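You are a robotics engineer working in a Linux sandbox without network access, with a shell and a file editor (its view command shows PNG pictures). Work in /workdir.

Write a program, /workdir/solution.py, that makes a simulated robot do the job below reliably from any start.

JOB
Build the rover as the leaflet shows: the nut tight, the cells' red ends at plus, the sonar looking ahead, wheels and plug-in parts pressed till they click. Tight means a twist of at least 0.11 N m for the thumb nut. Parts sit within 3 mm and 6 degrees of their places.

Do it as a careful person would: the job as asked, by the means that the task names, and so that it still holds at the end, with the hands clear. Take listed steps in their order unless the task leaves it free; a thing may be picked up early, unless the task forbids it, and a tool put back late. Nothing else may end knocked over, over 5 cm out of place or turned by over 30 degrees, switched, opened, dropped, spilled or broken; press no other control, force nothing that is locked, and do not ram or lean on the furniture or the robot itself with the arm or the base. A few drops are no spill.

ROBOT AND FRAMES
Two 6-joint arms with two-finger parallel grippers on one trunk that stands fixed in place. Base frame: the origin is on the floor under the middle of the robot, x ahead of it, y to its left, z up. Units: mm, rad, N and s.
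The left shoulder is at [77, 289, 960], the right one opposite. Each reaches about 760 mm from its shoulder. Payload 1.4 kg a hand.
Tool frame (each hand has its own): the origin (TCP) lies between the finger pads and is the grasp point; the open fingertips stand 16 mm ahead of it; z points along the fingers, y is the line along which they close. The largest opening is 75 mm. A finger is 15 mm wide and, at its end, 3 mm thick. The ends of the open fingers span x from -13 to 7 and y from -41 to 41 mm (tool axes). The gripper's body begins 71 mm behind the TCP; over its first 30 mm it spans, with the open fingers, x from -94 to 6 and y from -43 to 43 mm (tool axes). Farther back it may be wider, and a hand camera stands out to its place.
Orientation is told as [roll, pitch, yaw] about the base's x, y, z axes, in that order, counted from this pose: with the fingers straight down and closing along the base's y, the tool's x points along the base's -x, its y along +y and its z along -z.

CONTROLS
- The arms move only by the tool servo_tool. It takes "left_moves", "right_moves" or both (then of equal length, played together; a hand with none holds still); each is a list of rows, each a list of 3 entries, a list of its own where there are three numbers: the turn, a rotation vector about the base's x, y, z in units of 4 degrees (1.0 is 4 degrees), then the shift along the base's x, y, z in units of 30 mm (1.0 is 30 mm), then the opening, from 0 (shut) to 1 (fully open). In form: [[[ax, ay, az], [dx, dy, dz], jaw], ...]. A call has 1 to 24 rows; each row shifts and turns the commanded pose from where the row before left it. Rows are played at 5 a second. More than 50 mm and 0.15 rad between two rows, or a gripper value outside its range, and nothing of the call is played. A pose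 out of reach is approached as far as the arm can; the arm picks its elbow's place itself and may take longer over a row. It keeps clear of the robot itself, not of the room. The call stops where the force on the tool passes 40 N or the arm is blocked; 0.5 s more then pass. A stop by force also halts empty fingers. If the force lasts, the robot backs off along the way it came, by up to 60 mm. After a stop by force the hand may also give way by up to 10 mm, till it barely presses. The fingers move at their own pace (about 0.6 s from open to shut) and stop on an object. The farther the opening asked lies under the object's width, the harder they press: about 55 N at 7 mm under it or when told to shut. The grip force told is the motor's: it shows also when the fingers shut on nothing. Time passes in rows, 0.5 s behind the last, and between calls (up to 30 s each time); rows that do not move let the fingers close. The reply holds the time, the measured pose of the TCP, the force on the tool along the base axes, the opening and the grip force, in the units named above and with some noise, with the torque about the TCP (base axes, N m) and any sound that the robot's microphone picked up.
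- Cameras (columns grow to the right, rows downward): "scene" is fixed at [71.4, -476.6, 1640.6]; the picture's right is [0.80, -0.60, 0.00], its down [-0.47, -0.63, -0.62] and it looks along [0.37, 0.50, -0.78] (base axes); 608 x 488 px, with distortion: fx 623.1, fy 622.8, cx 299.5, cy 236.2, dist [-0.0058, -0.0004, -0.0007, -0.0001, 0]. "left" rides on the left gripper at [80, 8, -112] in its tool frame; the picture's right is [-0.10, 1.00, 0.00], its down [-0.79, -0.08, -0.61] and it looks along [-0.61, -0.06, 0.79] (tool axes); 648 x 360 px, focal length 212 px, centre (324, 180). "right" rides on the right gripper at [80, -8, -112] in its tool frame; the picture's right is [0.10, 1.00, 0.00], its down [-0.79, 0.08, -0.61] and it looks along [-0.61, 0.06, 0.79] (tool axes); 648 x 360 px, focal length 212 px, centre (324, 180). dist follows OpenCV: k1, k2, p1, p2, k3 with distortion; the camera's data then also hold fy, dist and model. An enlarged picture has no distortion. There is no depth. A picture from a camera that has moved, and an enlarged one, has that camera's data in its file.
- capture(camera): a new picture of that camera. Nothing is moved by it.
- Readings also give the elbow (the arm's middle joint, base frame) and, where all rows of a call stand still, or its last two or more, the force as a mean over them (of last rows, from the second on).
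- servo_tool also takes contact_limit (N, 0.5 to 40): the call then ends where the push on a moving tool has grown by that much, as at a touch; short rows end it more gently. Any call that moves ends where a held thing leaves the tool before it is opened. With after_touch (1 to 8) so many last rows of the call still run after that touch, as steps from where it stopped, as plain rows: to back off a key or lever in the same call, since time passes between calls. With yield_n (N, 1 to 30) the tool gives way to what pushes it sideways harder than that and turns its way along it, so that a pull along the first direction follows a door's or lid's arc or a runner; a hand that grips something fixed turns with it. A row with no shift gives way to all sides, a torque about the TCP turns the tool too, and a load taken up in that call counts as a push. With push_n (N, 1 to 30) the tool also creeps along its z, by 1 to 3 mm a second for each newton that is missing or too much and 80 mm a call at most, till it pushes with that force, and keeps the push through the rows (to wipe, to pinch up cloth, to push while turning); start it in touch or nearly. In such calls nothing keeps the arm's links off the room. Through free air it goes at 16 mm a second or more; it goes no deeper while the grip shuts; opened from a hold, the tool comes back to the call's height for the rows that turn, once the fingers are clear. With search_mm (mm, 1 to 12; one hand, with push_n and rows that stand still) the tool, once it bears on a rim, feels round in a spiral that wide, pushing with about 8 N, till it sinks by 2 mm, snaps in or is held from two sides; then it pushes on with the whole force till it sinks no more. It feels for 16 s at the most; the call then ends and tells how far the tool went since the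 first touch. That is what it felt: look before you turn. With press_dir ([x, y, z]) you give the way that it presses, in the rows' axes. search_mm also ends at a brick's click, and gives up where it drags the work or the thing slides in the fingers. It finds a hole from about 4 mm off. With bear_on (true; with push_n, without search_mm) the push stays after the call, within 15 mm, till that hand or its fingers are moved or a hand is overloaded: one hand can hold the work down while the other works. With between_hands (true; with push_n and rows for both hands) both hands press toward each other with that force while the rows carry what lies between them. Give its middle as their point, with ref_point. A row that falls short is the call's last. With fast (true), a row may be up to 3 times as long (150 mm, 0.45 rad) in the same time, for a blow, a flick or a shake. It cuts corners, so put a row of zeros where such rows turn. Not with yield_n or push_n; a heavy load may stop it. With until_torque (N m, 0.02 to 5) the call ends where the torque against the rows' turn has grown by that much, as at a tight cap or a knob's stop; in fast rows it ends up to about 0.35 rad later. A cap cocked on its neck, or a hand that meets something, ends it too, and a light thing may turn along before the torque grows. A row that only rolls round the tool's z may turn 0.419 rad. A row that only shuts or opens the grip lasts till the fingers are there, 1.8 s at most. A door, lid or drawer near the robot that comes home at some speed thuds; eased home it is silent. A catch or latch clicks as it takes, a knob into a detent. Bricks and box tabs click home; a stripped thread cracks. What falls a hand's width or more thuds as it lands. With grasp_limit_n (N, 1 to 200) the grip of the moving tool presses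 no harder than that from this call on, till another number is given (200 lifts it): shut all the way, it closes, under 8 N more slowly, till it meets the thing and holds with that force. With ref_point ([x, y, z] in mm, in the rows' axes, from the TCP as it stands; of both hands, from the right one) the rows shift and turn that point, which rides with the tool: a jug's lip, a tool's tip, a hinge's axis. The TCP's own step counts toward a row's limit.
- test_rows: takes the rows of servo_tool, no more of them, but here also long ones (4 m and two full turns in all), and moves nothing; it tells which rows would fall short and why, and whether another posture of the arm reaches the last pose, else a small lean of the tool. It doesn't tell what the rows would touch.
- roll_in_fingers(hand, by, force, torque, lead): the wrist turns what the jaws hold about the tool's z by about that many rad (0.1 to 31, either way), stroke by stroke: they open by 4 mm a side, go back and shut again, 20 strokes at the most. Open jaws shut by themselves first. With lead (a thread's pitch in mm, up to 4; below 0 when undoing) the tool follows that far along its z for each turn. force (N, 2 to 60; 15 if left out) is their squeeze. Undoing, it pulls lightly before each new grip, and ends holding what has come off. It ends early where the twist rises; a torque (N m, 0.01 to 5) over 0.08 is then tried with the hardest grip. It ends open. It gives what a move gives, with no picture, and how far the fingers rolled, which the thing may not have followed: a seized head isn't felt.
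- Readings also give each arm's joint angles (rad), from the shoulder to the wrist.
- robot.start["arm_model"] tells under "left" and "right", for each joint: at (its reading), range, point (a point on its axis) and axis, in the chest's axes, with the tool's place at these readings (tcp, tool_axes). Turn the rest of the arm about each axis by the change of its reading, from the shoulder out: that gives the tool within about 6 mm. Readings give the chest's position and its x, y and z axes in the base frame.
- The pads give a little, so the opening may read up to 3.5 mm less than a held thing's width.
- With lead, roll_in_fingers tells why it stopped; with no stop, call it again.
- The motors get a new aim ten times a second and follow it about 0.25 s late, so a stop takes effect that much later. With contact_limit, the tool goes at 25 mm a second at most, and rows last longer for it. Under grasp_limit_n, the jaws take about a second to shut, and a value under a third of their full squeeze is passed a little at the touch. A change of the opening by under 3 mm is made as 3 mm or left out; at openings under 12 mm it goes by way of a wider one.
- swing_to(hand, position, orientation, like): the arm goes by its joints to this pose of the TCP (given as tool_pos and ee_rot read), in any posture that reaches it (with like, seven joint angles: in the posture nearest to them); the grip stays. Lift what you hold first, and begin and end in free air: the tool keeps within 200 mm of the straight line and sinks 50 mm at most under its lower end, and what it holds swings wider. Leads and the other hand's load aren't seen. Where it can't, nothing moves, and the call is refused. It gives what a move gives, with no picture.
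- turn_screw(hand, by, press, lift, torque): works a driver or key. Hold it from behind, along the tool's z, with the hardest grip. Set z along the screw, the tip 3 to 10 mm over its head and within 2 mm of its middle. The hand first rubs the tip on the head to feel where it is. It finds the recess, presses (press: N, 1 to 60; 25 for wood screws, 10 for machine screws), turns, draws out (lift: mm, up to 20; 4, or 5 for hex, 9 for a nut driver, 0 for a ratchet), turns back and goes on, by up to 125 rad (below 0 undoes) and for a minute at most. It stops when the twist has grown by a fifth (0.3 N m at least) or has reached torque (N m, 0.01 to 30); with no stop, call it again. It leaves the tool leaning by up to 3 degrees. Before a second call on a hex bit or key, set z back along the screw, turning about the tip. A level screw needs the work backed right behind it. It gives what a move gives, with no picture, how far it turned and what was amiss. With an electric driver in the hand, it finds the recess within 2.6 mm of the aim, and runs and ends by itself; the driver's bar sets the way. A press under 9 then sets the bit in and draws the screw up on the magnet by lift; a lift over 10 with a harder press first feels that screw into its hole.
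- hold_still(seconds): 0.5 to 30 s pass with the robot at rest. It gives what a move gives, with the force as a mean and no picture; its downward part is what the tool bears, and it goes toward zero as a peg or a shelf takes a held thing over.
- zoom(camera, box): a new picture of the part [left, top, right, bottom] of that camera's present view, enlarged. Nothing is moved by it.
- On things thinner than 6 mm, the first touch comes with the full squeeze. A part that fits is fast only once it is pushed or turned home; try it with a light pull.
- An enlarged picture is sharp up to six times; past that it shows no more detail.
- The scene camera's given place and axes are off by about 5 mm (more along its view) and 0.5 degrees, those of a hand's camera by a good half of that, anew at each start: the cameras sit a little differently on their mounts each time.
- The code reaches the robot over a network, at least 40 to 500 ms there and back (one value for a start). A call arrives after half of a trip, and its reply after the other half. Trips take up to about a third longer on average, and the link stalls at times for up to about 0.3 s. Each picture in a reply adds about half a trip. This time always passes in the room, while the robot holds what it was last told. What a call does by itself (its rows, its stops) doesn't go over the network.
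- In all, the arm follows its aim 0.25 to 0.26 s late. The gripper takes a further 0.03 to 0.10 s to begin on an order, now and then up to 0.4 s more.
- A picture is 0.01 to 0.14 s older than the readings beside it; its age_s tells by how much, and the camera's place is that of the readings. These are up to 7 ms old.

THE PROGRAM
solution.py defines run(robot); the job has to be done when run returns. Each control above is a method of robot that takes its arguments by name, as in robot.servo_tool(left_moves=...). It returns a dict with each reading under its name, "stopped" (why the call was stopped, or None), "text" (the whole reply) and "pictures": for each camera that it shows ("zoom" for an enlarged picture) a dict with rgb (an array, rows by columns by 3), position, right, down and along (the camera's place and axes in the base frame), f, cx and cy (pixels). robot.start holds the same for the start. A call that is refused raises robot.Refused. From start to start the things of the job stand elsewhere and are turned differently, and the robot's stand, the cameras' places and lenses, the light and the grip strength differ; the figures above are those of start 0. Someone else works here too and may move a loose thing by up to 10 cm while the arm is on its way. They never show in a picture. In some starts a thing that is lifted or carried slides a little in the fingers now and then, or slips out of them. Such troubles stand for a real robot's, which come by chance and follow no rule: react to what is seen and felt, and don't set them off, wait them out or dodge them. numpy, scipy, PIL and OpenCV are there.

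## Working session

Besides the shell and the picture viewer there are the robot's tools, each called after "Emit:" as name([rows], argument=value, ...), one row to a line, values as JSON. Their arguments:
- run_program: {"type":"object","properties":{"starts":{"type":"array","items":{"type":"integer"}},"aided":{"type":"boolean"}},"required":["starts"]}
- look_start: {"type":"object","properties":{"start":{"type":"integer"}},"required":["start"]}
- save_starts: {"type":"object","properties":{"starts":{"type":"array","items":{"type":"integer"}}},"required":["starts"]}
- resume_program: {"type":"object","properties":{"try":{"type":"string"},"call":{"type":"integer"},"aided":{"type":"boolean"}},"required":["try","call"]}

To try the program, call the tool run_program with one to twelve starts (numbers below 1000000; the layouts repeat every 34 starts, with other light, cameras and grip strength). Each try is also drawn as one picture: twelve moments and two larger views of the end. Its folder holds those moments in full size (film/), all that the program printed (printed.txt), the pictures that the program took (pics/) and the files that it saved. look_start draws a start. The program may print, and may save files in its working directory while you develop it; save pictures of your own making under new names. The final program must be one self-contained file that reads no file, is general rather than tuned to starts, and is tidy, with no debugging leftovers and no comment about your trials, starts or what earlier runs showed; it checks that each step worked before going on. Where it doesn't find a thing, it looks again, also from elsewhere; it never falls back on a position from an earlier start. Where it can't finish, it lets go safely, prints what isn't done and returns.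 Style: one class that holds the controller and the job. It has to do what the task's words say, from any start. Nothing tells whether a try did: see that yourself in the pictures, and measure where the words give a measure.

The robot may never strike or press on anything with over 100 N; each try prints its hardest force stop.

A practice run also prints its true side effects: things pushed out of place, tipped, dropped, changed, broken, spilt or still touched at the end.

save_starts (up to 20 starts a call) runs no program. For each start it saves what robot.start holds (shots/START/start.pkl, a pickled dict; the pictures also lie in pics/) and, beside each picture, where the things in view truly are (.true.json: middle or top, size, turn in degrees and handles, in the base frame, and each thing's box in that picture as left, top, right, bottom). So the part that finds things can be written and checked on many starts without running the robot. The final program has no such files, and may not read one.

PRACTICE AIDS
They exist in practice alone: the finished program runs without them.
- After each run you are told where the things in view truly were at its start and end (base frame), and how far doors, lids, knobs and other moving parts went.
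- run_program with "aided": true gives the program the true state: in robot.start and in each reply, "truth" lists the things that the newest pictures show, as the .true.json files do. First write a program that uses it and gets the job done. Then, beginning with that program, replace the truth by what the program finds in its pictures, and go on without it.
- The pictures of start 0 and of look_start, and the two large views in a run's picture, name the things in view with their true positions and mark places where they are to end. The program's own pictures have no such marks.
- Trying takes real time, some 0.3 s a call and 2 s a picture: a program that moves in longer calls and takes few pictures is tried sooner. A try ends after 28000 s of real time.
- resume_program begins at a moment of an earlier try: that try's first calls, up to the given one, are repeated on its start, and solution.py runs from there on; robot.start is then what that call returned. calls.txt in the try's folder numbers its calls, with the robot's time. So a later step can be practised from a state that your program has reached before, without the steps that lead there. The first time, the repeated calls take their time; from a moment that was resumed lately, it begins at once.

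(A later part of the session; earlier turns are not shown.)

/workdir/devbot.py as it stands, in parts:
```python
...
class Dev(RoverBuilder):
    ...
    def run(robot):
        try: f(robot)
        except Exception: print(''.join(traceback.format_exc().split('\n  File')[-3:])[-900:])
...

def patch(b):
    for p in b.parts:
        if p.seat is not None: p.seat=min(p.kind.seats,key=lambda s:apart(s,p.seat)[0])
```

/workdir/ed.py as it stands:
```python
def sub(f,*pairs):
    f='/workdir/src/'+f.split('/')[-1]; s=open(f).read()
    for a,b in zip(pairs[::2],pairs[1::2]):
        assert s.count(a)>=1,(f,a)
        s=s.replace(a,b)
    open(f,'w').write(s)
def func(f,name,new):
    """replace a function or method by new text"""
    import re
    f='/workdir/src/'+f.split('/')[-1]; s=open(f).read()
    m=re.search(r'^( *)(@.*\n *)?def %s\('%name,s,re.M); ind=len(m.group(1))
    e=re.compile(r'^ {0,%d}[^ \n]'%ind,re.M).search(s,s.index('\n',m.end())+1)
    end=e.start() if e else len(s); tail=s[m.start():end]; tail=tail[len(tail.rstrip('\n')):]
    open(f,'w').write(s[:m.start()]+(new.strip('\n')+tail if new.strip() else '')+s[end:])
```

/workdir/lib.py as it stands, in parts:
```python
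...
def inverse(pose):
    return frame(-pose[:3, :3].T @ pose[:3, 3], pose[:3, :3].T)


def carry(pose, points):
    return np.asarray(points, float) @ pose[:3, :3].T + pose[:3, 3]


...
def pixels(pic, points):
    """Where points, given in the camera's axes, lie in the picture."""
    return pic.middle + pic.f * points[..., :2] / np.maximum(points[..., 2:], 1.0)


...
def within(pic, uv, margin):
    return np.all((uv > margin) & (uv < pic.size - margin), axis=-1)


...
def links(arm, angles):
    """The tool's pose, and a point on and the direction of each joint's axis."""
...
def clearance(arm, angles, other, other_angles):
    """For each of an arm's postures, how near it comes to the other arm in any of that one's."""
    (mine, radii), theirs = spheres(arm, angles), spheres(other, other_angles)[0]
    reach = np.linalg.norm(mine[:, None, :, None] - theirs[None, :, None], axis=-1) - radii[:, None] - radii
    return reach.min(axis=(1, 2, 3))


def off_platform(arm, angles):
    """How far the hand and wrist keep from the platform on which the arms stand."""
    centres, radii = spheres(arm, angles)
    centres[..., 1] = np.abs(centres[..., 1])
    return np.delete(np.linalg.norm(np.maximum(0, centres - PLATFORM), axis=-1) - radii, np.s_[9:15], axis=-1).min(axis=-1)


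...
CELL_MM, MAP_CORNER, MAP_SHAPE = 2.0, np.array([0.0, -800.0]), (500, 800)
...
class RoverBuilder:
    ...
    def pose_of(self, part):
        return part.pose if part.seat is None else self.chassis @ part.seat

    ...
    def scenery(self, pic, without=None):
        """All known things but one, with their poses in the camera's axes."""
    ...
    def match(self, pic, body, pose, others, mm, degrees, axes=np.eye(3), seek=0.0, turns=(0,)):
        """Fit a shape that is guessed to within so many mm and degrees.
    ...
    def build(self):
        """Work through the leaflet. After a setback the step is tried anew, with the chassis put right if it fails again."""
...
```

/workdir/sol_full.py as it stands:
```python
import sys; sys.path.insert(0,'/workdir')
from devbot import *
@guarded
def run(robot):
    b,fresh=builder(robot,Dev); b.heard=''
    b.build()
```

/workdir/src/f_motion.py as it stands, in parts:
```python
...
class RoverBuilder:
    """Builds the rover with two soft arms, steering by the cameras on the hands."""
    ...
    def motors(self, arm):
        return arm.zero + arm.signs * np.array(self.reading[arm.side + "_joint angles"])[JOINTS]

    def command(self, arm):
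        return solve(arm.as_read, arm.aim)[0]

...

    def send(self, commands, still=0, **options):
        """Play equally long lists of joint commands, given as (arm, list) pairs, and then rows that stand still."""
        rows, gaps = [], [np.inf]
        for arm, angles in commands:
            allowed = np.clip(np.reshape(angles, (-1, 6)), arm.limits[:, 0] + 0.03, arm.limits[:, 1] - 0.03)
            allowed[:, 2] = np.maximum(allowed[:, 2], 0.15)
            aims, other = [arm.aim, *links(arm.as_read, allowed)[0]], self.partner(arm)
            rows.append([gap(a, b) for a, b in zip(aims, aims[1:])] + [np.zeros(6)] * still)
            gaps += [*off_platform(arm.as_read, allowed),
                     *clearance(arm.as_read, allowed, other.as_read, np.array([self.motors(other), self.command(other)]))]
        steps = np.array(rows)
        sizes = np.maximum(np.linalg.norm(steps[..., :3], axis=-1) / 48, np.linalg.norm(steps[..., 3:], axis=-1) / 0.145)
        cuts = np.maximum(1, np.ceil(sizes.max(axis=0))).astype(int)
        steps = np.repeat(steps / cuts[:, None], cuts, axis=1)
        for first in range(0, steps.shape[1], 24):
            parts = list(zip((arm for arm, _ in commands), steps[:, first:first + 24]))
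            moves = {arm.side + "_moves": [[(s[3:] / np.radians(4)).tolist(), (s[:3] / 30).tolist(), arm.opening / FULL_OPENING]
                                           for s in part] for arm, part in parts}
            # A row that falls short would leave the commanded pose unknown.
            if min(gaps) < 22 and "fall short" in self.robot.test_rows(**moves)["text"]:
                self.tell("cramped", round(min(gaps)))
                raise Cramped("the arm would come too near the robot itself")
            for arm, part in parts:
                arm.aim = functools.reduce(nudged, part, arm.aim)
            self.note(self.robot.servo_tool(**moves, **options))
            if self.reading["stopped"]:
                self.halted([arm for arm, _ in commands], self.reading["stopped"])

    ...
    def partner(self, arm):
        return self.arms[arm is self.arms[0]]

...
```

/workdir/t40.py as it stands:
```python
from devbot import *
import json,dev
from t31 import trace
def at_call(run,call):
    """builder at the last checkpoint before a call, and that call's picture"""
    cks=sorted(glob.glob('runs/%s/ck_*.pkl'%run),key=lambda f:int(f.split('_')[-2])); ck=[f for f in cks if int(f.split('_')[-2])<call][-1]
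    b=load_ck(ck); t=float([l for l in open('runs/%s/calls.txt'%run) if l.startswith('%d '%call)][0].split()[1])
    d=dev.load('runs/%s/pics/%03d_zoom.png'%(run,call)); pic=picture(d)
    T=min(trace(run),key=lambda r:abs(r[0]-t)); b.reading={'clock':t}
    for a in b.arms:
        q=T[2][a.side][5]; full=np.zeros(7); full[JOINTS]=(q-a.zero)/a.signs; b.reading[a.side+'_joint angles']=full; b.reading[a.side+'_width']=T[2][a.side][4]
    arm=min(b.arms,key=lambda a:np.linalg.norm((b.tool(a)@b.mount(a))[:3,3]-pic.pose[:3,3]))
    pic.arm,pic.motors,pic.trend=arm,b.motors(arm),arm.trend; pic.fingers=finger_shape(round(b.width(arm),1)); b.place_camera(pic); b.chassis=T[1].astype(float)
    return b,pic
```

```bash
cd /workdir && cat > /tmp/e.py <<'E'
from ed import *
sub('f_motion.py','''        rows, gaps = [], [np.inf]
''','''        rows, cramped = [], False
''','''            aims, other = [arm.aim, *links(arm.as_read, allowed)[0]], self.partner(arm)
''','''            aims = [arm.aim, *links(arm.as_read, allowed)[0]]
''','''            gaps += [*off_platform(arm.as_read, allowed),
                     *clearance(arm.as_read, allowed, other.as_read, np.array([self.motors(other), self.command(other)]))]
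''','''            cramped = cramped or self.nears_robot(arm, np.vstack([self.command(arm), allowed]))
''','if min(gaps) < 22 and "fall','if cramped and "fall','self.tell("cramped", round(min(gaps)))','self.tell("cramped")',
'''    def send(self''','''    def nears_robot(self, arm, commands):
        """Whether a series of commands closes in on the platform or the other arm."""
        other = self.partner(arm)
        gaps = np.minimum(off_platform(arm.as_read, commands),
                          clearance(arm.as_read, commands, other.as_read, np.array([self.motors(other), self.command(other)])))
        return gaps.min() < min(22, gaps[0] - 1)

    def send(self''')
s=open('devbot.py').read()
s=s.replace("def patch(b):\n","def patch(b):\n    for k,v in dict(bearable=99.,tries=0,frames=np.zeros(MAP_SHAPE,np.float32)).items(): vars(b).setdefault(k,v)\n")
open('devbot.py','w').write(s)
E
PYTHONPATH=. python3 /tmp/e.py && python3 build.py && python3 chk.py; cat > make.py <<'E'
"""writes the tidy single file (default final.py) from src/"""
import ast,glob,re,sys
src=''.join(open(f).read() for f in sorted(glob.glob('/workdir/src/*.py')))
lines=src.split('\n'); drop=set()
for n in ast.walk(ast.parse(src)):
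    tell=isinstance(n,ast.Expr) and isinstance(n.value,ast.Call) and getattr(n.value.func,'attr','')=='tell'
    facts=isinstance(n,ast.Assign) and getattr(n.targets[0],'attr','')=='facts'
    if tell or facts: drop|=set(range(n.lineno-1,n.end_lineno))
    if isinstance(n,ast.FunctionDef) and n.name=='tell': drop|=set(range(n.lineno-2,n.end_lineno))
src=open('/workdir/head.txt').read()+'\n'.join(l for k,l in enumerate(lines) if k not in drop).rstrip('\n')+'\n\n\ndef run(robot):\n    RoverBuilder(robot).build()\n'
ast.parse(src); open(sys.argv[1] if len(sys.argv)>1 else '/workdir/final.py','w').write(src)
E
cat > head.txt <<'E'
"""Builds the rover kit in its leaflet's order, with two soft arms and the cameras on their hands.

The chassis and the parts are found by laying models of them on the edges in the pictures. Each sight of the chassis
also tells how the arms' readings err. A part is taken, turned over on the table if need be, lined up with its seat by
sight and pressed till it clicks. A step that does not work is a Setback: the hands get clear, look again and try anew.
Lengths are in mm, forces in N, and angles in rad unless they are named degrees.
"""

E
python3 make.py && python3 chk.py final.py; wc final.py; awk 'length>140' final.py | wc -l; OMP_NUM_THREADS=1 timeout 500 python3 mock.py 1 2>&1 | tail -3; cp sol_full.py solution.py
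```

```text
unused blobs count
unused tell args
never used RoverBuilder
never used __init__
never used build
unused blobs count
never used __init__
  2298  15086 124001 final.py
1
468 step mount the tail lamp
512 step mount the sonar
The rover is built.
```

Emit:
run_program(starts=[1,3,4,25,29,6,7,8,9,10,11,12])

```text
start 1: the program ran to its end; ended at 2146 s after 1145 calls; force stops 0; side effects: none; picture: runs/065_start1/film.png
truly, at the start (base frame, mm): rover chassis middle [449.0, 46.0, 766.0], turned -91.0 degrees; gear motor middle [341.0, 212.0, 750.0], turned -61.0 degrees; gear motor middle [392.0, -56.0, 750.0], turned -79.0 degrees; motor clamp middle [414.0, 174.0, 746.0], turned -146.0 degrees; rover wheel middle [492.0, 364.0, 768.0], turned -157.0 degrees; round cell middle [468.0, 311.0, 755.0], turned -67.0 degrees; line sensor middle [282.0, -159.0, 747.0], turned -102.0 degrees; rover wheel middle [523.0, 291.0, 768.0], turned -157.0 degrees; round cell middle [432.0, 296.0, 755.0], turned -67.0 degrees; line sensor middle [499.0, 169.0, 747.0], turned 34.0 degrees; thumb nut middle [544.0, 171.0, 747.0], turned -36.0 degrees; rover controller middle [457.0, -244.0, 748.0], turned -98.0 degrees; radio module middle [287.0, -93.0, 748.0], turned -170.0 degrees; sonar module middle [449.0, -66.0, 750.0], turned 36.0 degrees; tail lamp middle [336.0, -213.0, 748.0], turned 176.0 degrees; wheel rest middle [474.0, 314.0, 747.0], turned -67.0 degrees
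truly, at the end (base frame, mm): rover chassis middle [377.0, 101.0, 766.0], turned -90.0 degrees; gear motor middle [447.0, 137.0, 762.0], turned 47.0 degrees; gear motor middle [446.0, 66.0, 762.0], turned -91.0 degrees; motor clamp middle [446.0, 102.0, 774.0], turned 90.0 degrees; rover wheel middle [447.0, 161.0, 762.0], turned -180.0 degrees; round cell middle [397.0, 101.0, 761.0], turned -90.0 degrees; line sensor middle [271.0, 138.0, 765.0], turned 0.0 degrees; round cell middle [355.0, 101.0, 761.0], turned -89.0 degrees; line sensor middle [271.0, 64.0, 765.0], turned -180.0 degrees; thumb nut middle [447.0, 102.0, 788.0], turned -160.0 degrees; rover controller middle [312.0, 121.0, 760.0], turned -89.0 degrees; radio module middle [312.0, 70.0, 760.0], turned 90.0 degrees; sonar module middle [267.0, 101.0, 766.0], turned -90.0 degrees; tail lamp middle [488.0, 102.0, 770.0], turned 16.0 degrees; small propeller middle [305.0, 645.0, 746.0], turned -86.0 degrees; small propeller middle [357.0, 645.0, 746.0], turned -89.0 degrees
Setback (press the wheels home): a wheel is not pressed home.
The rover is built.

start 3: the program ran to its end; ended at 1938 s after 1196 calls; force stops 0; side effects: none; picture: runs/065_start3/film.png
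truly, at the start (base frame, mm): rover chassis middle [501.0, 201.0, 766.0], turned 81.0 degrees; gear motor middle [440.0, 325.0, 750.0], turned -73.0 degrees; gear motor middle [477.0, 73.0, 750.0], turned -106.0 degrees; motor clamp middle [448.0, 526.0, 746.0], turned -62.0 degrees; rover wheel middle [642.0, 471.0, 768.0], turned 165.0 degrees; round cell middle [591.0, 444.0, 755.0], turned -105.0 degrees; line sensor middle [459.0, -21.0, 747.0], turned -42.0 degrees; rover wheel middle [621.0, 394.0, 768.0], turned 165.0 degrees; round cell middle [553.0, 455.0, 755.0], turned -105.0 degrees; line sensor middle [536.0, -177.0, 747.0], turned 109.0 degrees; thumb nut middle [636.0, 318.0, 747.0], turned -42.0 degrees; rover controller middle [511.0, 315.0, 748.0], turned -2.0 degrees; radio module middle [455.0, -145.0, 748.0], turned 60.0 degrees; sonar module middle [410.0, 38.0, 750.0], turned 8.0 degrees; tail lamp middle [606.0, -53.0, 748.0], turned 47.0 degrees; small propeller middle [405.0, 795.0, 746.0], turned -86.0 degrees
truly, at the end (base frame, mm): rover chassis middle [479.0, 229.0, 766.0], turned 90.0 degrees; gear motor middle [409.0, 193.0, 762.0], turned 91.0 degrees; gear motor middle [409.0, 264.0, 762.0], turned -11.0 degrees; motor clamp middle [409.0, 229.0, 774.0], turned 90.0 degrees; rover wheel middle [410.0, 168.0, 762.0], turned -2.0 degrees; round cell middle [459.0, 229.0, 761.0], turned 91.0 degrees; line sensor middle [585.0, 267.0, 765.0], turned -90.0 degrees; rover wheel middle [409.0, 289.0, 762.0], turned 0.0 degrees; round cell middle [501.0, 229.0, 761.0], turned 90.0 degrees; line sensor middle [585.0, 193.0, 765.0], turned 1.0 degrees; thumb nut middle [409.0, 229.0, 788.0], turned -50.0 degrees; rover controller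 middle [544.0, 210.0, 760.0], turned 90.0 degrees; radio module middle [544.0, 261.0, 760.0], turned -90.0 degrees; sonar module middle [589.0, 230.0, 766.0], turned 90.0 degrees; tail lamp middle [368.0, 229.0, 770.0], turned 116.0 degrees; small propeller middle [405.0, 795.0, 746.0], turned -86.0 degrees
The rover is built.

start 4: the program ran to its end; ended at 4882 s after 3423 calls; force stops 0; side effects: liner eye right on the floor; picture: runs/065_start4/film.png
truly, at the start (base frame, mm): rover chassis middle [442.0, 56.0, 766.0], turned -80.0 degrees; gear motor middle [395.0, 216.0, 750.0], turned -97.0 degrees; gear motor middle [485.0, -158.0, 750.0], turned -108.0 degrees; motor clamp middle [553.0, 409.0, 746.0], turned 150.0 degrees; rover wheel middle [538.0, 265.0, 768.0], turned 178.0 degrees; round cell middle [494.0, 226.0, 755.0], turned -92.0 degrees; line sensor middle [351.0, -314.0, 747.0], turned 153.0 degrees; rover wheel middle [535.0, 185.0, 768.0], turned 178.0 degrees; round cell middle [454.0, 228.0, 755.0], turned -92.0 degrees; line sensor middle [359.0, -207.0, 747.0], turned -180.0 degrees; thumb nut middle [607.0, 40.0, 747.0], turned -78.0 degrees; rover controller middle [334.0, 195.0, 748.0], turned 126.0 degrees; radio module middle [386.0, -71.0, 748.0], turned 101.0 degrees; sonar module middle [401.0, -263.0, 750.0], turned -1.0 degrees; tail lamp middle [663.0, -161.0, 748.0], turned 172.0 degrees; small propeller middle [355.0, 645.0, 746.0], turned -86.0 degrees
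truly, at the end (base frame, mm): rover chassis middle [427.0, -167.0, 766.0], turned 90.0 degrees; gear motor middle [358.0, -203.0, 762.0], turned 82.0 degrees; gear motor middle [358.0, -131.0, 762.0], turned 91.0 degrees; motor clamp middle [358.0, -167.0, 774.0], turned -90.0 degrees; rover wheel middle [535.0, 287.0, 759.0], turned -94.0 degrees; round cell middle [494.0, 227.0, 755.0], turned -92.0 degrees; line sensor middle [351.0, -314.0, 747.0], turned 153.0 degrees; rover wheel middle [358.0, -227.0, 762.0], turned 0.0 degrees; round cell middle [454.0, 228.0, 755.0], turned -92.0 degrees; line sensor middle [492.0, -437.0, 7.0], turned -74.0 degrees; thumb nut middle [358.0, -167.0, 788.0], turned 138.0 degrees; rover controller middle [334.0, 195.0, 748.0], turned 126.0 degrees; radio module middle [362.0, 281.0, 748.0], turned 90.0 degrees; sonar module middle [378.0, -368.0, 750.0], turned -89.0 degrees; tail lamp middle [663.0, -161.0, 748.0], turned 172.0 degrees; small propeller middle [355.0, 645.0, 746.0], turned -86.0 degrees
Setback (tighten the thumb nut): there is no room to turn the nut.
Setback (tighten the thumb nut): there is no room to turn the nut.
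Setback (tighten the thumb nut): there is no room to turn the nut.
Setback (mount the wheel): the wheel is not where it was.
Setback (find the wheel): a wheel is nowhere to be seen.
Setback (mount the wheel): the wheel is not where it was.
Setback (find the wheel): a wheel is nowhere to be seen.
Setback (bring the chassis within reach): the chassis is not where it was.
Setback (bring the chassis within reach): the chassis is not where it was.
Setback (mount the wheel): the wheel cannot be taken as it was seen to lie.
Setback (mount the wheel): the wheel is not where it was.
Setback (find the wheel): a wheel is nowhere to be seen.
Setback (find the wheel): a wheel is nowhere to be seen.
Setback (find the wheel): a wheel is nowhere to be seen.
Setback (bring the chassis within reach): the sonar is not where it was.
Setback (bring the chassis within reach): the wheel was missed by the fingers.
Setback (find the wheel): a wheel is nowhere to be seen.
Setback (find the wheel): a wheel is nowhere to be seen.
Setback (find the wheel): a wheel is nowhere to be seen.
Setback (find the wheel): a wheel is nowhere to be seen.
Setback (bring the chassis within reach): the wheel is not where it was.
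Setback (mount the wheel): the wheel is not where it was.
Setback (mount the wheel): the wheel cannot be taken as it was seen to lie.
Setback (find the wheel): a wheel is nowhere to be seen.
Setback (find the wheel): a wheel is nowhere to be seen.
Setback (find the wheel): a wheel is nowhere to be seen.
Setback (find the wheel): a wheel is nowhere to be seen.
Setback (find the wheel): a wheel is nowhere to be seen.
Setback (find the wheel): a wheel is nowhere to be seen.
Setback (find the wheel): a wheel is nowhere to be seen.
Not done: find the wheel, and what follows that in the leaflet.

start 25: the program ran to its end; ended at 2223 s after 1364 calls; force stops 0; side effects: none; picture: runs/065_start25/film.png
truly, at the start (base frame, mm): rover chassis middle [434.0, 59.0, 766.0], turned -91.0 degrees; gear motor middle [355.0, 204.0, 750.0], turned -67.0 degrees; gear motor middle [460.0, -50.0, 750.0], turned -90.0 degrees; motor clamp middle [419.0, 265.0, 746.0], turned 126.0 degrees; rover wheel middle [595.0, 318.0, 768.0], turned -178.0 degrees; round cell middle [554.0, 277.0, 755.0], turned -88.0 degrees; line sensor middle [434.0, -140.0, 747.0], turned -77.0 degrees; rover wheel middle [597.0, 238.0, 768.0], turned -178.0 degrees; round cell middle [514.0, 276.0, 755.0], turned -88.0 degrees; line sensor middle [608.0, -16.0, 747.0], turned 94.0 degrees; thumb nut middle [531.0, 152.0, 747.0], turned -67.0 degrees; rover controller middle [584.0, -179.0, 748.0], turned -147.0 degrees; radio module middle [636.0, -299.0, 748.0], turned -13.0 degrees; sonar module middle [490.0, -128.0, 750.0], turned 139.0 degrees; tail lamp middle [372.0, -128.0, 748.0], turned -150.0 degrees; small propeller middle [355.0, 645.0, 746.0], turned -86.0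 degrees
truly, at the end (base frame, mm): rover chassis middle [422.0, 83.0, 766.0], turned -91.0 degrees; gear motor middle [492.0, 117.0, 762.0], turned -75.0 degrees; gear motor middle [491.0, 46.0, 762.0], turned -91.0 degrees; motor clamp middle [491.0, 82.0, 774.0], turned 89.0 degrees; rover wheel middle [492.0, 141.0, 762.0], turned -1.0 degrees; round cell middle [442.0, 82.0, 761.0], turned -91.0 degrees; line sensor middle [315.0, 47.0, 765.0], turned -3.0 degrees; rover wheel middle [491.0, 20.0, 762.0], turned -1.0 degrees; round cell middle [400.0, 83.0, 762.0], turned -91.0 degrees; line sensor middle [316.0, 121.0, 765.0], turned 89.0 degrees; thumb nut middle [492.0, 82.0, 788.0], turned -123.0 degrees; rover controller middle [357.0, 104.0, 760.0], turned -91.0 degrees; radio module middle [356.0, 53.0, 760.0], turned 89.0 degrees; sonar module middle [312.0, 84.0, 766.0], turned -91.0 degrees; tail lamp middle [533.0, 81.0, 770.0], turned 149.0 degrees; small propeller middle [355.0, 645.0, 746.0], turned -86.0 degrees
Setback (mount the cell): the cell cannot be taken as it was seen to lie.
The rover is built.

start 29: the program ran to its end; ended at 2235 s after 1416 calls; force stops 0; side effects: none; picture: runs/065_start29/film.png
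truly, at the start (base frame, mm): rover chassis middle [369.0, -121.0, 766.0], turned -95.0 degrees; gear motor middle [461.0, -12.0, 750.0], turned -109.0 degrees; gear motor middle [340.0, -223.0, 750.0], turned -90.0 degrees; motor clamp middle [380.0, 4.0, 746.0], turned -31.0 degrees; rover wheel middle [481.0, 266.0, 768.0], turned 173.0 degrees; round cell middle [434.0, 231.0, 755.0], turned -97.0 degrees; line sensor middle [282.0, -214.0, 747.0], turned 103.0 degrees; rover wheel middle [471.0, 186.0, 768.0], turned 173.0 degrees; round cell middle [395.0, 236.0, 755.0], turned -97.0 degrees; line sensor middle [518.0, -251.0, 747.0], turned 126.0 degrees; thumb nut middle [516.0, 11.0, 747.0], turned 153.0 degrees; rover controller middle [559.0, -186.0, 748.0], turned -67.0 degrees; radio module middle [541.0, -48.0, 748.0], turned -16.0 degrees; sonar module middle [409.0, -408.0, 750.0], turned -117.0 degrees; tail lamp middle [396.0, -240.0, 748.0], turned 167.0 degrees; small propeller middle [305.0, 545.0, 746.0], turned -86.0 degrees
truly, at the end (base frame, mm): rover chassis middle [367.0, -112.0, 766.0], turned -91.0 degrees; gear motor middle [437.0, -78.0, 762.0], turned -85.0 degrees; gear motor middle [436.0, -149.0, 762.0], turned -91.0 degrees; motor clamp middle [436.0, -114.0, 774.0], turned 89.0 degrees; rover wheel middle [438.0, -54.0, 762.0], turned -2.0 degrees; round cell middle [387.0, -113.0, 761.0], turned -91.0 degrees; line sensor middle [261.0, -73.0, 765.0], turned -1.0 degrees; rover wheel middle [435.0, -174.0, 762.0], turned 179.0 degrees; round cell middle [345.0, -112.0, 761.0], turned -91.0 degrees; line sensor middle [260.0, -147.0, 765.0], turned 89.0 degrees; thumb nut middle [437.0, -114.0, 788.0], turned 86.0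 degrees; rover controller middle [302.0, -91.0, 760.0], turned -91.0 degrees; radio module middle [301.0, -142.0, 760.0], turned 89.0 degrees; sonar module middle [257.0, -110.0, 766.0], turned -91.0 degrees; tail lamp middle [478.0, -115.0, 770.0], turned -41.0 degrees; small propeller middle [305.0, 545.0, 746.0], turned -86.0 degrees
Setback (press the line sensor home): the line sensor does not go home.
The rover is built.

start 6: the program ran to its end; ended at 1601 s after 957 calls; force stops 1, the hardest at 40 N; side effects: liner wheel left is still touched; picture: runs/065_start6/film.png
truly, at the start (base frame, mm): rover chassis middle [406.0, -12.0, 766.0], turned -91.0 degrees; gear motor middle [364.0, 123.0, 750.0], turned -127.0 degrees; gear motor middle [381.0, -221.0, 750.0], turned -95.0 degrees; motor clamp middle [301.0, 221.0, 746.0], turned 35.0 degrees; rover wheel middle [536.0, 290.0, 768.0], turned 153.0 degrees; round cell middle [481.0, 273.0, 755.0], turned -117.0 degrees; line sensor middle [522.0, -99.0, 747.0], turned 61.0 degrees; rover wheel middle [500.0, 218.0, 768.0], turned 153.0 degrees; round cell middle [445.0, 291.0, 755.0], turned -117.0 degrees; line sensor middle [508.0, -160.0, 747.0], turned 122.0 degrees; thumb nut middle [502.0, 82.0, 747.0], turned 40.0 degrees; rover controller middle [409.0, -114.0, 748.0], turned 1.0 degrees; radio module middle [486.0, -214.0, 748.0], turned -9.0 degrees; sonar module middle [300.0, -208.0, 750.0], turned 106.0 degrees; tail lamp middle [478.0, -361.0, 748.0], turned -99.0 degrees; wheel rest middle [487.0, 270.0, 747.0], turned -117.0 degrees
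truly, at the end (base frame, mm): rover chassis middle [371.0, 116.0, 766.0], turned -80.0 degrees; gear motor middle [433.0, 163.0, 762.0], turned -80.0 degrees; gear motor middle [445.0, 93.0, 762.0], turned -100.0 degrees; motor clamp middle [440.0, 128.0, 774.0], turned -80.0 degrees; rover wheel middle [248.0, 479.0, 971.0], turned 67.0 degrees; round cell middle [481.0, 273.0, 755.0], turned -117.0 degrees; line sensor middle [522.0, -99.0, 747.0], turned 61.0 degrees; round cell middle [445.0, 291.0, 755.0], turned -117.0 degrees; line sensor middle [508.0, -160.0, 747.0], turned 122.0 degrees; thumb nut middle [439.0, 128.0, 788.0], turned 63.0 degrees; rover controller middle [409.0, -114.0, 748.0], turned 1.0 degrees; radio module middle [486.0, -214.0, 748.0], turned -9.0 degrees; sonar module middle [300.0, -208.0, 750.0], turned 106.0 degrees; tail lamp middle [478.0, -361.0, 748.0], turned -99.0 degrees; small propeller middle [305.0, 595.0, 746.0], turned -86.0 degrees; small propeller middle [357.0, 595.0, 746.0], turned -89.0 degrees
Setback (mount the thumb nut): stopped in row 6 (left hand): the held thing left the tool; the commanded pose is now the measured one.
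Setback (mount the thumb nut): the thumb nut slipped out of the fingers.
Setback (mount the wheel): the wheel does not go in.
Setback (bring the chassis within reach): there is no room to put the wheel down.
Setback (bring the chassis within reach): there is no room to put the wheel down.
Setback (bring the chassis within reach): there is no room to put the wheel down.
Setback (bring the chassis within reach): there is no room to put the wheel down.
Setback (bring the chassis within reach): stopped in row 6 (left hand): the force on the tool passed its limit at 40 N (the readings are from after the stop); the commanded pose is now the measured one.
Setback (bring the chassis within reach): there is no room to put the wheel down.
Setback (bring the chassis within reach): there is no room to put the wheel down.
Not done: bring the chassis within reach, and what follows that in the leaflet.

start 7: the program ran to its end; ended at 811 s after 436 calls; force stops 0; side effects: none; picture: runs/065_start7/film.png
truly, at the start (base frame, mm): rover chassis middle [432.0, 97.0, 766.0], turned -86.0 degrees; gear motor middle [299.0, 240.0, 750.0], turned -120.0 degrees; gear motor middle [459.0, -29.0, 750.0], turned -92.0 degrees; motor clamp middle [368.0, 229.0, 746.0], turned -10.0 degrees; rover wheel middle [542.0, 341.0, 768.0], turned 179.0 degrees; round cell middle [499.0, 302.0, 755.0], turned -91.0 degrees; line sensor middle [436.0, -213.0, 747.0], turned 127.0 degrees; rover wheel middle [541.0, 261.0, 768.0], turned 179.0 degrees; round cell middle [459.0, 302.0, 755.0], turned -91.0 degrees; line sensor middle [533.0, -4.0, 747.0], turned 38.0 degrees; thumb nut middle [538.0, 197.0, 747.0], turned -68.0 degrees; rover controller middle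 [466.0, -132.0, 748.0], turned -52.0 degrees; radio module middle [341.0, -313.0, 748.0], turned -159.0 degrees; sonar module middle [370.0, -33.0, 750.0], turned -142.0 degrees; tail lamp middle [401.0, -137.0, 748.0], turned 146.0 degrees; small propeller middle [305.0, 695.0, 746.0], turned -86.0 degrees
truly, at the end (base frame, mm): rover chassis middle [386.0, 56.0, 766.0], turned -103.0 degrees; gear motor middle [379.0, 318.0, 750.0], turned -180.0 degrees; gear motor middle [449.0, -48.0, 750.0], turned -107.0 degrees; motor clamp middle [368.0, 229.0, 746.0], turned -10.0 degrees; rover wheel middle [542.0, 341.0, 768.0], turned 179.0 degrees; round cell middle [499.0, 302.0, 755.0], turned -91.0 degrees; line sensor middle [436.0, -213.0, 747.0], turned 127.0 degrees; rover wheel middle [541.0, 261.0, 768.0], turned 179.0 degrees; round cell middle [459.0, 302.0, 755.0], turned -91.0 degrees; line sensor middle [360.0, -199.0, 747.0], turned -150.0 degrees; thumb nut middle [538.0, 197.0, 747.0], turned -68.0 degrees; rover controller middle [466.0, -132.0, 748.0], turned -52.0 degrees; radio module middle [341.0, -313.0, 748.0], turned -159.0 degrees; sonar module middle [370.0, -33.0, 750.0], turned -142.0 degrees; tail lamp middle [401.0, -137.0, 748.0], turned 146.0 degrees; small propeller middle [305.0, 695.0, 746.0], turned -86.0 degrees
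Setback (mount the gear motor): the chassis is not where it was.
Setback (mount the gear motor): the chassis is not where it was.
Setback (mount the gear motor): the chassis is not where it was.
Setback (mount the gear motor): the chassis is not where it was.
Setback (mount the gear motor): the chassis is not where it was.
Setback (mount the gear motor): the chassis is not where it was.
Setback (mount the gear motor): the chassis is not where it was.
Not done: mount the gear motor, and what follows that in the leaflet.

start 8: the program ran to its end; ended at 4073 s after 2493 calls; force stops 0; side effects: none; picture: runs/065_start8/film.png
truly, at the start (base frame, mm): rover chassis middle [422.0, -41.0, 766.0], turned -86.0 degrees; gear motor middle [348.0, 131.0, 750.0], turned -86.0 degrees; gear motor middle [371.0, -251.0, 750.0], turned -55.0 degrees; motor clamp middle [424.0, 329.0, 746.0], turned 10.0 degrees; rover wheel middle [519.0, 235.0, 768.0], turned 177.0 degrees; round cell middle [475.0, 197.0, 755.0], turned -93.0 degrees; line sensor middle [463.0, -317.0, 747.0], turned 138.0 degrees; rover wheel middle [515.0, 155.0, 768.0], turned 177.0 degrees; round cell middle [435.0, 199.0, 755.0], turned -93.0 degrees; line sensor middle [501.0, -132.0, 747.0], turned 6.0 degrees; thumb nut middle [478.0, 71.0, 747.0], turned 74.0 degrees; rover controller middle [599.0, -439.0, 748.0], turned 97.0 degrees; radio module middle [458.0, -380.0, 748.0], turned -8.0 degrees; sonar module middle [340.0, -432.0, 750.0], turned 88.0 degrees; tail lamp middle [330.0, -168.0, 748.0], turned 74.0 degrees; small propeller middle [305.0, 545.0, 746.0], turned -86.0 degrees
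truly, at the end (base frame, mm): rover chassis middle [373.0, -192.0, 766.0], turned 90.0 degrees; gear motor middle [304.0, -228.0, 762.0], turned 91.0 degrees; gear motor middle [303.0, -156.0, 762.0], turned 35.0 degrees; motor clamp middle [304.0, -192.0, 774.0], turned 90.0 degrees; rover wheel middle [518.0, 255.0, 760.0], turned -94.0 degrees; round cell middle [479.0, 196.0, 755.0], turned -92.0 degrees; line sensor middle [463.0, -317.0, 747.0], turned 138.0 degrees; rover wheel middle [303.0, -131.0, 762.0], turned -179.0 degrees; round cell middle [438.0, 197.0, 755.0], turned -91.0 degrees; line sensor middle [335.0, -329.0, 747.0], turned 177.0 degrees; thumb nut middle [304.0, -192.0, 788.0], turned 179.0 degrees; rover controller middle [599.0, -439.0, 748.0], turned 97.0 degrees; radio module middle [458.0, -380.0, 748.0], turned -8.0 degrees; sonar module middle [340.0, -432.0, 750.0], turned 88.0 degrees; tail lamp middle [317.0, 203.0, 748.0], turned -107.0 degrees; small propeller middle [305.0, 545.0, 746.0], turned -86.0 degrees
Setback (mount the wheel): the wheel is not where it was.
Setback (find the wheel): a wheel is nowhere to be seen.
Setback (mount the wheel): the chassis is not where it was.
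Setback (bring the chassis within reach): the chassis is not where it was.
Setback (mount the wheel): the wheel cannot be taken as it was seen to lie.
Setback (find the wheel): a wheel is nowhere to be seen.
Setback (mount the wheel): the chassis is not where it was.
Setback (bring the chassis within reach): the tail lamp is not where it was.
Setback (press the wheels home): the wheel is not in its seat.
Setback (find the wheel): a wheel is nowhere to be seen.
Setback (mount the wheel): the wheel was missed by the fingers.
Setback (mount the wheel): the wheel is not where it was.
Setback (find the wheel): a wheel is nowhere to be seen.
Setback (mount the wheel): the wheel was missed by the fingers.
Setback (mount the wheel): the wheel is not where it was.
Setback (find the wheel): a wheel is nowhere to be seen.
Setback (find the wheel): a wheel is nowhere to be seen.
Setback (find the wheel): the chassis is not where it was.
Setback (find the wheel): a wheel is nowhere to be seen.
Setback (find the wheel): a wheel is nowhere to be seen.
Setback (mount the wheel): the wheel is not where it was.
Setback (mount the wheel): the wheel is not where it was.
Setback (mount the wheel): the wheel was missed by the fingers.
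Not done: mount the wheel, and what follows that in the leaflet.

start 9: the program ran to its end; ended at 2325 s after 1369 calls; force stops 0; side effects: none; picture: runs/065_start9/film.png
truly, at the start (base frame, mm): rover chassis middle [388.0, -113.0, 766.0], turned -90.0 degrees; gear motor middle [378.0, -10.0, 750.0], turned -119.0 degrees; gear motor middle [396.0, -234.0, 750.0], turned -111.0 degrees; motor clamp middle [277.0, 3.0, 746.0], turned -155.0 degrees; rover wheel middle [429.0, 190.0, 768.0], turned -152.0 degrees; round cell middle [411.0, 135.0, 755.0], turned -62.0 degrees; line sensor middle [463.0, -272.0, 747.0], turned 39.0 degrees; rover wheel middle [467.0, 120.0, 768.0], turned -152.0 degrees; round cell middle [376.0, 116.0, 755.0], turned -62.0 degrees; line sensor middle [256.0, -265.0, 747.0], turned -130.0 degrees; thumb nut middle [472.0, -12.0, 747.0], turned -114.0 degrees; rover controller middle [401.0, -415.0, 748.0], turned 51.0 degrees; radio module middle [284.0, -218.0, 748.0], turned 119.0 degrees; sonar module middle [467.0, -225.0, 750.0], turned 177.0 degrees; tail lamp middle [304.0, -261.0, 748.0], turned -171.0 degrees; small propeller middle [307.0, 495.0, 746.0], turned -89.0 degrees
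truly, at the end (base frame, mm): rover chassis middle [347.0, -124.0, 766.0], turned -91.0 degrees; gear motor middle [417.0, -90.0, 762.0], turned -93.0 degrees; gear motor middle [415.0, -161.0, 762.0], turned -68.0 degrees; motor clamp middle [416.0, -126.0, 774.0], turned -92.0 degrees; rover wheel middle [418.0, -63.0, 762.0], turned -1.0 degrees; round cell middle [366.0, -124.0, 761.0], turned -91.0 degrees; line sensor middle [239.0, -158.0, 765.0], turned -91.0 degrees; rover wheel middle [415.0, -185.0, 762.0], turned 179.0 degrees; round cell middle [324.0, -123.0, 761.0], turned -91.0 degrees; line sensor middle [241.0, -84.0, 765.0], turned -1.0 degrees; thumb nut middle [416.0, -125.0, 788.0], turned 146.0 degrees; rover controller middle [282.0, -102.0, 760.0], turned 89.0 degrees; radio module middle [281.0, -153.0, 760.0], turned -91.0 degrees; sonar module middle [236.0, -121.0, 766.0], turned -91.0 degrees; tail lamp middle [457.0, -126.0, 770.0], turned -60.0 degrees; small propeller middle [255.0, 495.0, 746.0], turned -86.0 degrees
Setback (mount the wheel): the wheel is not where it was.
Setback (mount the radio): the radio is not where it was.
Setback (press the line sensor home): the line sensor does not go home.
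Setback (press the line sensor home): the line sensor does not go home.
The rover is built.

start 10: the program ran to its end; ended at 432 s after 249 calls; force stops 1, the hardest at 40 N; side effects: none; picture: runs/065_start10/film.png
truly, at the start (base frame, mm): rover chassis middle [391.0, 89.0, 766.0], turned -80.0 degrees; gear motor middle [305.0, 210.0, 750.0], turned -115.0 degrees; gear motor middle [362.0, -80.0, 750.0], turned -77.0 degrees; motor clamp middle [673.0, 376.0, 746.0], turned -26.0 degrees; rover wheel middle [498.0, 399.0, 768.0], turned -167.0 degrees; round cell middle [467.0, 350.0, 755.0], turned -77.0 degrees; line sensor middle [516.0, 197.0, 747.0], turned -16.0 degrees; rover wheel middle [516.0, 321.0, 768.0], turned -167.0 degrees; round cell middle [428.0, 341.0, 755.0], turned -77.0 degrees; line sensor middle [328.0, -146.0, 747.0], turned 161.0 degrees; thumb nut middle [442.0, 187.0, 747.0], turned -169.0 degrees; rover controller middle [521.0, -44.0, 748.0], turned 77.0 degrees; radio module middle [469.0, -269.0, 748.0], turned -18.0 degrees; sonar module middle [452.0, -136.0, 750.0], turned -8.0 degrees; tail lamp middle [582.0, -163.0, 748.0], turned -117.0 degrees; wheel rest middle [473.0, 352.0, 747.0], turned -77.0 degrees
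truly, at the end (base frame, mm): rover chassis middle [394.0, 87.0, 766.0], turned -90.0 degrees; gear motor middle [464.0, 51.0, 762.0], turned 22.0 degrees; gear motor middle [464.0, 123.0, 762.0], turned 155.0 degrees; motor clamp middle [747.0, 405.0, 746.0], turned -27.0 degrees; rover wheel middle [498.0, 399.0, 768.0], turned -167.0 degrees; round cell middle [467.0, 350.0, 755.0], turned -77.0 degrees; line sensor middle [516.0, 197.0, 747.0], turned -16.0 degrees; rover wheel middle [516.0, 321.0, 768.0], turned -167.0 degrees; round cell middle [428.0, 341.0, 755.0], turned -77.0 degrees; line sensor middle [328.0, -146.0, 747.0], turned 161.0 degrees; thumb nut middle [442.0, 187.0, 747.0], turned -169.0 degrees; rover controller middle [521.0, -44.0, 748.0], turned 77.0 degrees; radio module middle [469.0, -269.0, 748.0], turned -18.0 degrees; sonar module middle [452.0, -136.0, 750.0], turned -8.0 degrees; tail lamp middle [582.0, -163.0, 748.0], turned -117.0 degrees; wheel rest middle [473.0, 352.0, 747.0], turned -77.0 degrees
Setback (mount the motor clamp): stopped in row 7 (left hand): the force on the tool passed its limit at 40 N (the readings are from after the stop); the commanded pose is now the measured one.
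Setback (mount the motor clamp): the motor clamp cannot be taken as it was seen to lie.
Setback (mount the motor clamp): the motor clamp cannot be taken as it was seen to lie.
Setback (mount the motor clamp): the motor clamp cannot be taken as it was seen to lie.
Setback (mount the motor clamp): the motor clamp cannot be taken as it was seen to lie.
Setback (mount the motor clamp): the motor clamp cannot be taken as it was seen to lie.
Setback (mount the motor clamp): the motor clamp cannot be taken as it was seen to lie.
Not done: mount the motor clamp, and what follows that in the leaflet.

start 11: the program ran to its end; ended at 1879 s after 1287 calls; force stops 0; side effects: none; picture: runs/065_start11/film.png
truly, at the start (base frame, mm): rover chassis middle [400.0, 99.0, 766.0], turned -79.0 degrees; gear motor middle [337.0, 282.0, 750.0], turned -80.0 degrees; gear motor middle [291.0, -18.0, 750.0], turned -59.0 degrees; motor clamp middle [682.0, 367.0, 746.0], turned -120.0 degrees; rover wheel middle [490.0, 419.0, 768.0], turned 175.0 degrees; round cell middle [445.0, 383.0, 755.0], turned -95.0 degrees; line sensor middle [462.0, 206.0, 747.0], turned -54.0 degrees; rover wheel middle [483.0, 339.0, 768.0], turned 175.0 degrees; round cell middle [405.0, 386.0, 755.0], turned -95.0 degrees; line sensor middle [464.0, -111.0, 747.0], turned -90.0 degrees; thumb nut middle [549.0, 228.0, 747.0], turned 139.0 degrees; rover controller middle [472.0, -264.0, 748.0], turned 39.0 degrees; radio module middle [515.0, -141.0, 748.0], turned -27.0 degrees; sonar module middle [525.0, -84.0, 750.0], turned -62.0 degrees; tail lamp middle [612.0, -154.0, 748.0], turned 108.0 degrees; wheel rest middle [452.0, 382.0, 747.0], turned -95.0 degrees
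truly, at the end (base frame, mm): rover chassis middle [367.0, 98.0, 766.0], turned -89.0 degrees; gear motor middle [435.0, 135.0, 762.0], turned -46.0 degrees; gear motor middle [437.0, 63.0, 762.0], turned -89.0 degrees; rover wheel middle [438.0, 37.0, 762.0], turned 2.0 degrees; round cell middle [387.0, 98.0, 761.0], turned -89.0 degrees; line sensor middle [262.0, 58.0, 765.0], turned 1.0 degrees; rover wheel middle [435.0, 159.0, 762.0], turned 1.0 degrees; round cell middle [345.0, 97.0, 761.0], turned -88.0 degrees; line sensor middle [260.0, 132.0, 765.0], turned 1.0 degrees; thumb nut middle [437.0, 100.0, 788.0], turned 174.0 degrees; rover controller middle [301.0, 116.0, 760.0], turned 92.0 degrees; radio module middle [302.0, 65.0, 760.0], turned 91.0 degrees; sonar module middle [257.0, 95.0, 766.0], turned -89.0 degrees; tail lamp middle [478.0, 101.0, 770.0], turned 76.0 degrees; wheel rest middle [452.0, 380.0, 747.0], turned -96.0 degrees; small propeller middle [305.0, 695.0, 746.0], turned -86.0 degrees
Setback (mount the wheel): the wheel is not where it was.
The rover is built.

start 12: the program ran to its end; ended at 1124 s after 581 calls; force stops 0; side effects: none; picture: runs/065_start12/film.png
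truly, at the start (base frame, mm): rover chassis middle [488.0, 56.0, 766.0], turned -95.0 degrees; gear motor middle [320.0, 127.0, 750.0], turned -94.0 degrees; gear motor middle [484.0, -53.0, 750.0], turned -102.0 degrees; motor clamp middle [377.0, 306.0, 746.0], turned -127.0 degrees; rover wheel middle [581.0, 329.0, 768.0], turned 159.0 degrees; round cell middle [527.0, 306.0, 755.0], turned -111.0 degrees; line sensor middle [426.0, -32.0, 747.0], turned -81.0 degrees; rover wheel middle [553.0, 254.0, 768.0], turned 159.0 degrees; round cell middle [490.0, 320.0, 755.0], turned -111.0 degrees; line sensor middle [348.0, -77.0, 747.0], turned 77.0 degrees; thumb nut middle [490.0, 162.0, 747.0], turned -65.0 degrees; rover controller middle [389.0, 160.0, 748.0], turned 30.0 degrees; radio module middle [546.0, -281.0, 748.0], turned -163.0 degrees; sonar module middle [495.0, -120.0, 750.0], turned 4.0 degrees; tail lamp middle [478.0, -266.0, 748.0], turned -121.0 degrees; small propeller middle [355.0, 645.0, 746.0], turned -86.0 degrees
truly, at the end (base frame, mm): rover chassis middle [441.0, 56.0, 766.0], turned -90.0 degrees; gear motor middle [510.0, 20.0, 762.0], turned 88.0 degrees; gear motor middle [510.0, 92.0, 762.0], turned 90.0 degrees; motor clamp middle [510.0, 55.0, 774.0], turned 90.0 degrees; rover wheel middle [581.0, 329.0, 768.0], turned 159.0 degrees; round cell middle [527.0, 306.0, 755.0], turned -111.0 degrees; line sensor middle [426.0, -32.0, 747.0], turned -81.0 degrees; rover wheel middle [553.0, 254.0, 768.0], turned 159.0 degrees; round cell middle [490.0, 320.0, 755.0], turned -111.0 degrees; line sensor middle [348.0, -77.0, 747.0], turned 77.0 degrees; thumb nut middle [511.0, 56.0, 791.0], turned -94.0 degrees; rover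 controller middle [389.0, 160.0, 748.0], turned 30.0 degrees; radio module middle [546.0, -281.0, 748.0], turned -163.0 degrees; sonar module middle [495.0, -120.0, 750.0], turned 4.0 degrees; tail lamp middle [478.0, -266.0, 748.0], turned -121.0 degrees; small propeller middle [355.0, 645.0, 746.0], turned -86.0 degrees
Setback (find the parts): the chassis is nowhere to be seen.
Setback (mount the gear motor): the chassis is not where it was.
Setback (tighten the thumb nut): the arm did not get where it was sent.
Setback (tighten the thumb nut): the arm would come too near the robot itself.
Setback (bring the chassis within reach): the arm would come too near the robot itself.
Setback (bring the chassis within reach): the arm would come too near the robot itself.
Setback (bring the chassis within reach): the arm would come too near the robot itself.
Setback (bring the chassis within reach): the arm would come too near the robot itself.
Setback (bring the chassis within reach): the arm would come too near the robot itself.
Setback (bring the chassis within reach): the arm would come too near the robot itself.
Setback (bring the chassis within reach): the arm would come too near the robot itself.
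Not done: bring the chassis within reach, and what follows that in the leaflet.
```

```bash
cd /workdir
ls runs/065_start9/film | head -30; ls runs/065_start9 | grep -v "^v\|^ck\|^m[0-9]"; for s in 1 3 25 29 9 11; do echo "== $s"; awk '/^CK/{w=$4" "$5" "$6} w=="press the wheels" && (/ inspect / || / heard / || / halted / || / bear / || /cramped/){print}' runs/065_start$s/log.txt | sed 's/  */ /g; s/\[ /[/g; s/ loose.*//; s/inspect wheel//' | awk '/ bear /{b=$0; next} {if(b){print b; b=""} print}' | cut -c1-32 | tr '\n' ';'; echo; done
```

```text
00_0s.png
01_70s.png
02_115s.png
03_233s.png
04_365s.png
05_625s.png
06_778s.png
07_1062s.png
08_1308s.png
09_1786s.png
10_2084s.png
11_2325s.png
calls.txt
film
film.png
log.txt
map.png
pics
printed.txt
solution.py
texts.txt
trace.pkl
== 1
1042.6  0.92 219 [2.7 -0.4 0.2 0;1046.8  0.92 213 [-1.6 -0.1 0.1 ;1093.1 bear 20 17 [14, 15];1096.1 heard snap;1100.0 bear 31 17 [15, 15];1125.3  0.77 218 [0.1 -0.2 -0.1 ;1130.1  0.84 186 [-1.3 -0.5 0.3 ;1142.8  0.93 178 [0.2 -0.5 0.3 0;1147.1  0.64 223 [0.5 0. 0.4 -0.;1208.7 bear 35 17 [15, 17];1234.2  0.96 261 [0.1 -0.3 -0. 0;1238.2  0.67 210 [0.7 -0.1 0.7 0;
== 3
1078.4  0.91 210 [2.4 -0.4 0.4 0;1082.3  0.95 209 [-2.5 -0.1 0.2 ;1121.1 bear 17 15 [15, 13];1123.5 heard snap;1126.3 bear 28 15 [12, 12];1149.0  0.92 185 [0.1 -0.2 0.2 -;1152.4  0.81 219 [-0.9 -0.1 -0.1;
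== 25
1210.4  0.91 238 [5.4 -0.3 -0.2 ;1213.9  0.74 188 [-2.2 -0.5 0.2 ;1256.7 bear 20 15 [12, 13];1259.2 heard snap;1259.2 bear 23 15 [13, 14];1259.2 cramped;1281.2  0.80 227 [-0.2 -0.4 -0.1;1284.7  0.78 211 [0.2 -0.3 -0.2 ;
== 29
1258.3  0.92 209 [-0.9 -0.3 -0.1;1261.9  0.69 220 [1.9 -0.6 -0.1 ;1302.5 bear 17 17 [14, 12];1304.8 heard snap;1304.8 bear 20 17 [14, 13];1307.6 heard snap;1307.6 bear 28 17 [14, 13];1330.6  0.93 184 [-0.3 0.2 0.3 -;1334.2  0.79 218 [-0.2 -1.2 0.2 ;
== 9
1072.4  0.83 211 [2.1 -0.3 -0. 0;1076.3  0.78 216 [-0.7 0.2 -0.1 ;1118.7 bear 20 15 [13, 14];1121.5 heard snap;1125.3 bear 31 15 [14, 13];1149.5  0.95 182 [-0.1 0.1 0.1 -;1153.4  0.76 220 [0.1 -0.4 0.2 0;
== 11
1029.7  0.82 224 [3.6 -0.4 -0. 0;1033.0  0.76 219 [-1.9 -0.3 -0.1;1075.7 bear 23 15 [14, 13];1078.6 heard snap;1082.1 bear 33 15 [12, 11];1103.6  0.88 270 [0.8 -0.5 0.1 0;1107.0  0.89 182 [-0.1 -0.3 0.3 ;
```

```bash
cd /workdir && cat > t41.py <<'E'
import t40,t31,functools,sys
t40.trace=functools.lru_cache(None)(t31.trace)
from t40 import *
run,t0=sys.argv[1],float(sys.argv[2])
calls={int(l.split()[0]):float(l.split()[1]) for l in open('runs/%s/calls.txt'%run)}
last=-99
for f in sorted(glob.glob('runs/%s/pics/*_zoom.png'%run),key=lambda f:int(os.path.basename(f).split('_')[0])):
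    c=int(os.path.basename(f).split('_')[0])
    if calls[c]<t0 or calls[c]<last+25: continue
    b,pic=at_call(run,c)
    W=[p for p in b.parts if p.kind is WHEEL and p.seat is not None]
    vis=[p for p in W if within(pic,pixels(pic,carry(inverse(pic.pose),b.pose_of(p)[:3,3])),30)]
    if not vis: continue
    ch=RoverBuilder.match(b,pic,CHASSIS,b.chassis,b.scenery(pic,CHASSIS),4,1.5,seek=10)
    if ch.score<0.6: continue
    b.chassis=ch.pose; o=[]
    for p in vis:
        s=RoverBuilder.match(b,pic,WHEEL.shape,b.chassis@p.seat,b.scenery(pic,p),(3,.7,.7),2.5,b.chassis[:3,:3],seek=5)
        if s.score>0.6: o.append('%.1f(%.2f)'%((inverse(b.chassis)@s.pose)[0,3],s.score))
    if o: print('%.0f'%calls[c],*o,end='; '); last=calls[c]
print()
E
export OMP_NUM_THREADS=1; (timeout 280 python3 t41.py 065_start9 1140 > /tmp/a.txt 2>&1 & timeout 280 python3 t41.py 065_start11 1100 > /tmp/b.txt 2>&1; wait); tail -3 /tmp/a.txt /tmp/b.txt 2>/dev/null || cat /tmp/a.txt /tmp/b.txt; grep -h "heard" runs/065_*/log.txt | cut -d' ' -f2- | sed 's/^ *[0-9.]* *//' | sort | uniq -c; cat runs/065_*/texts.txt | cut -d' ' -f2- | cut -c1-90 | sed 's/[0-9.-]\+/N/g' | sort | uniq -c | sort -rn | head
```

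```text
Traceback (most recent call last):
  File "/workdir/t41.py", line 9, in <module>
    if calls[c]<t0 or calls[c]<last+25: continue
       ~~~~~^^^
KeyError: 1371
Traceback (most recent call last):
  File "/workdir/t41.py", line 9, in <module>
    if calls[c]<t0 or calls[c]<last+25: continue
       ~~~~~^^^
KeyError: 1294
     55 heard snap
      1 heard thud
     55 heard: snap
     52 stops so far: N, the hardest at N N
      8 left hand out of reach, approached as far as the arm can: row N (row N: joint N at its end
      2 stops so far: N, the hardest at N N stopped in row N (left hand): the force on the tool p
      1 stopped in row N (left hand): the held thing left the tool; the commanded pose is now the 
      1 left hand out of reach, approached as far as the arm can: row N (row N: the arm would meet
      1 left hand out of reach, approached as far as the arm can: row N (row N: the arm is stretch
      1 heard: thud
```

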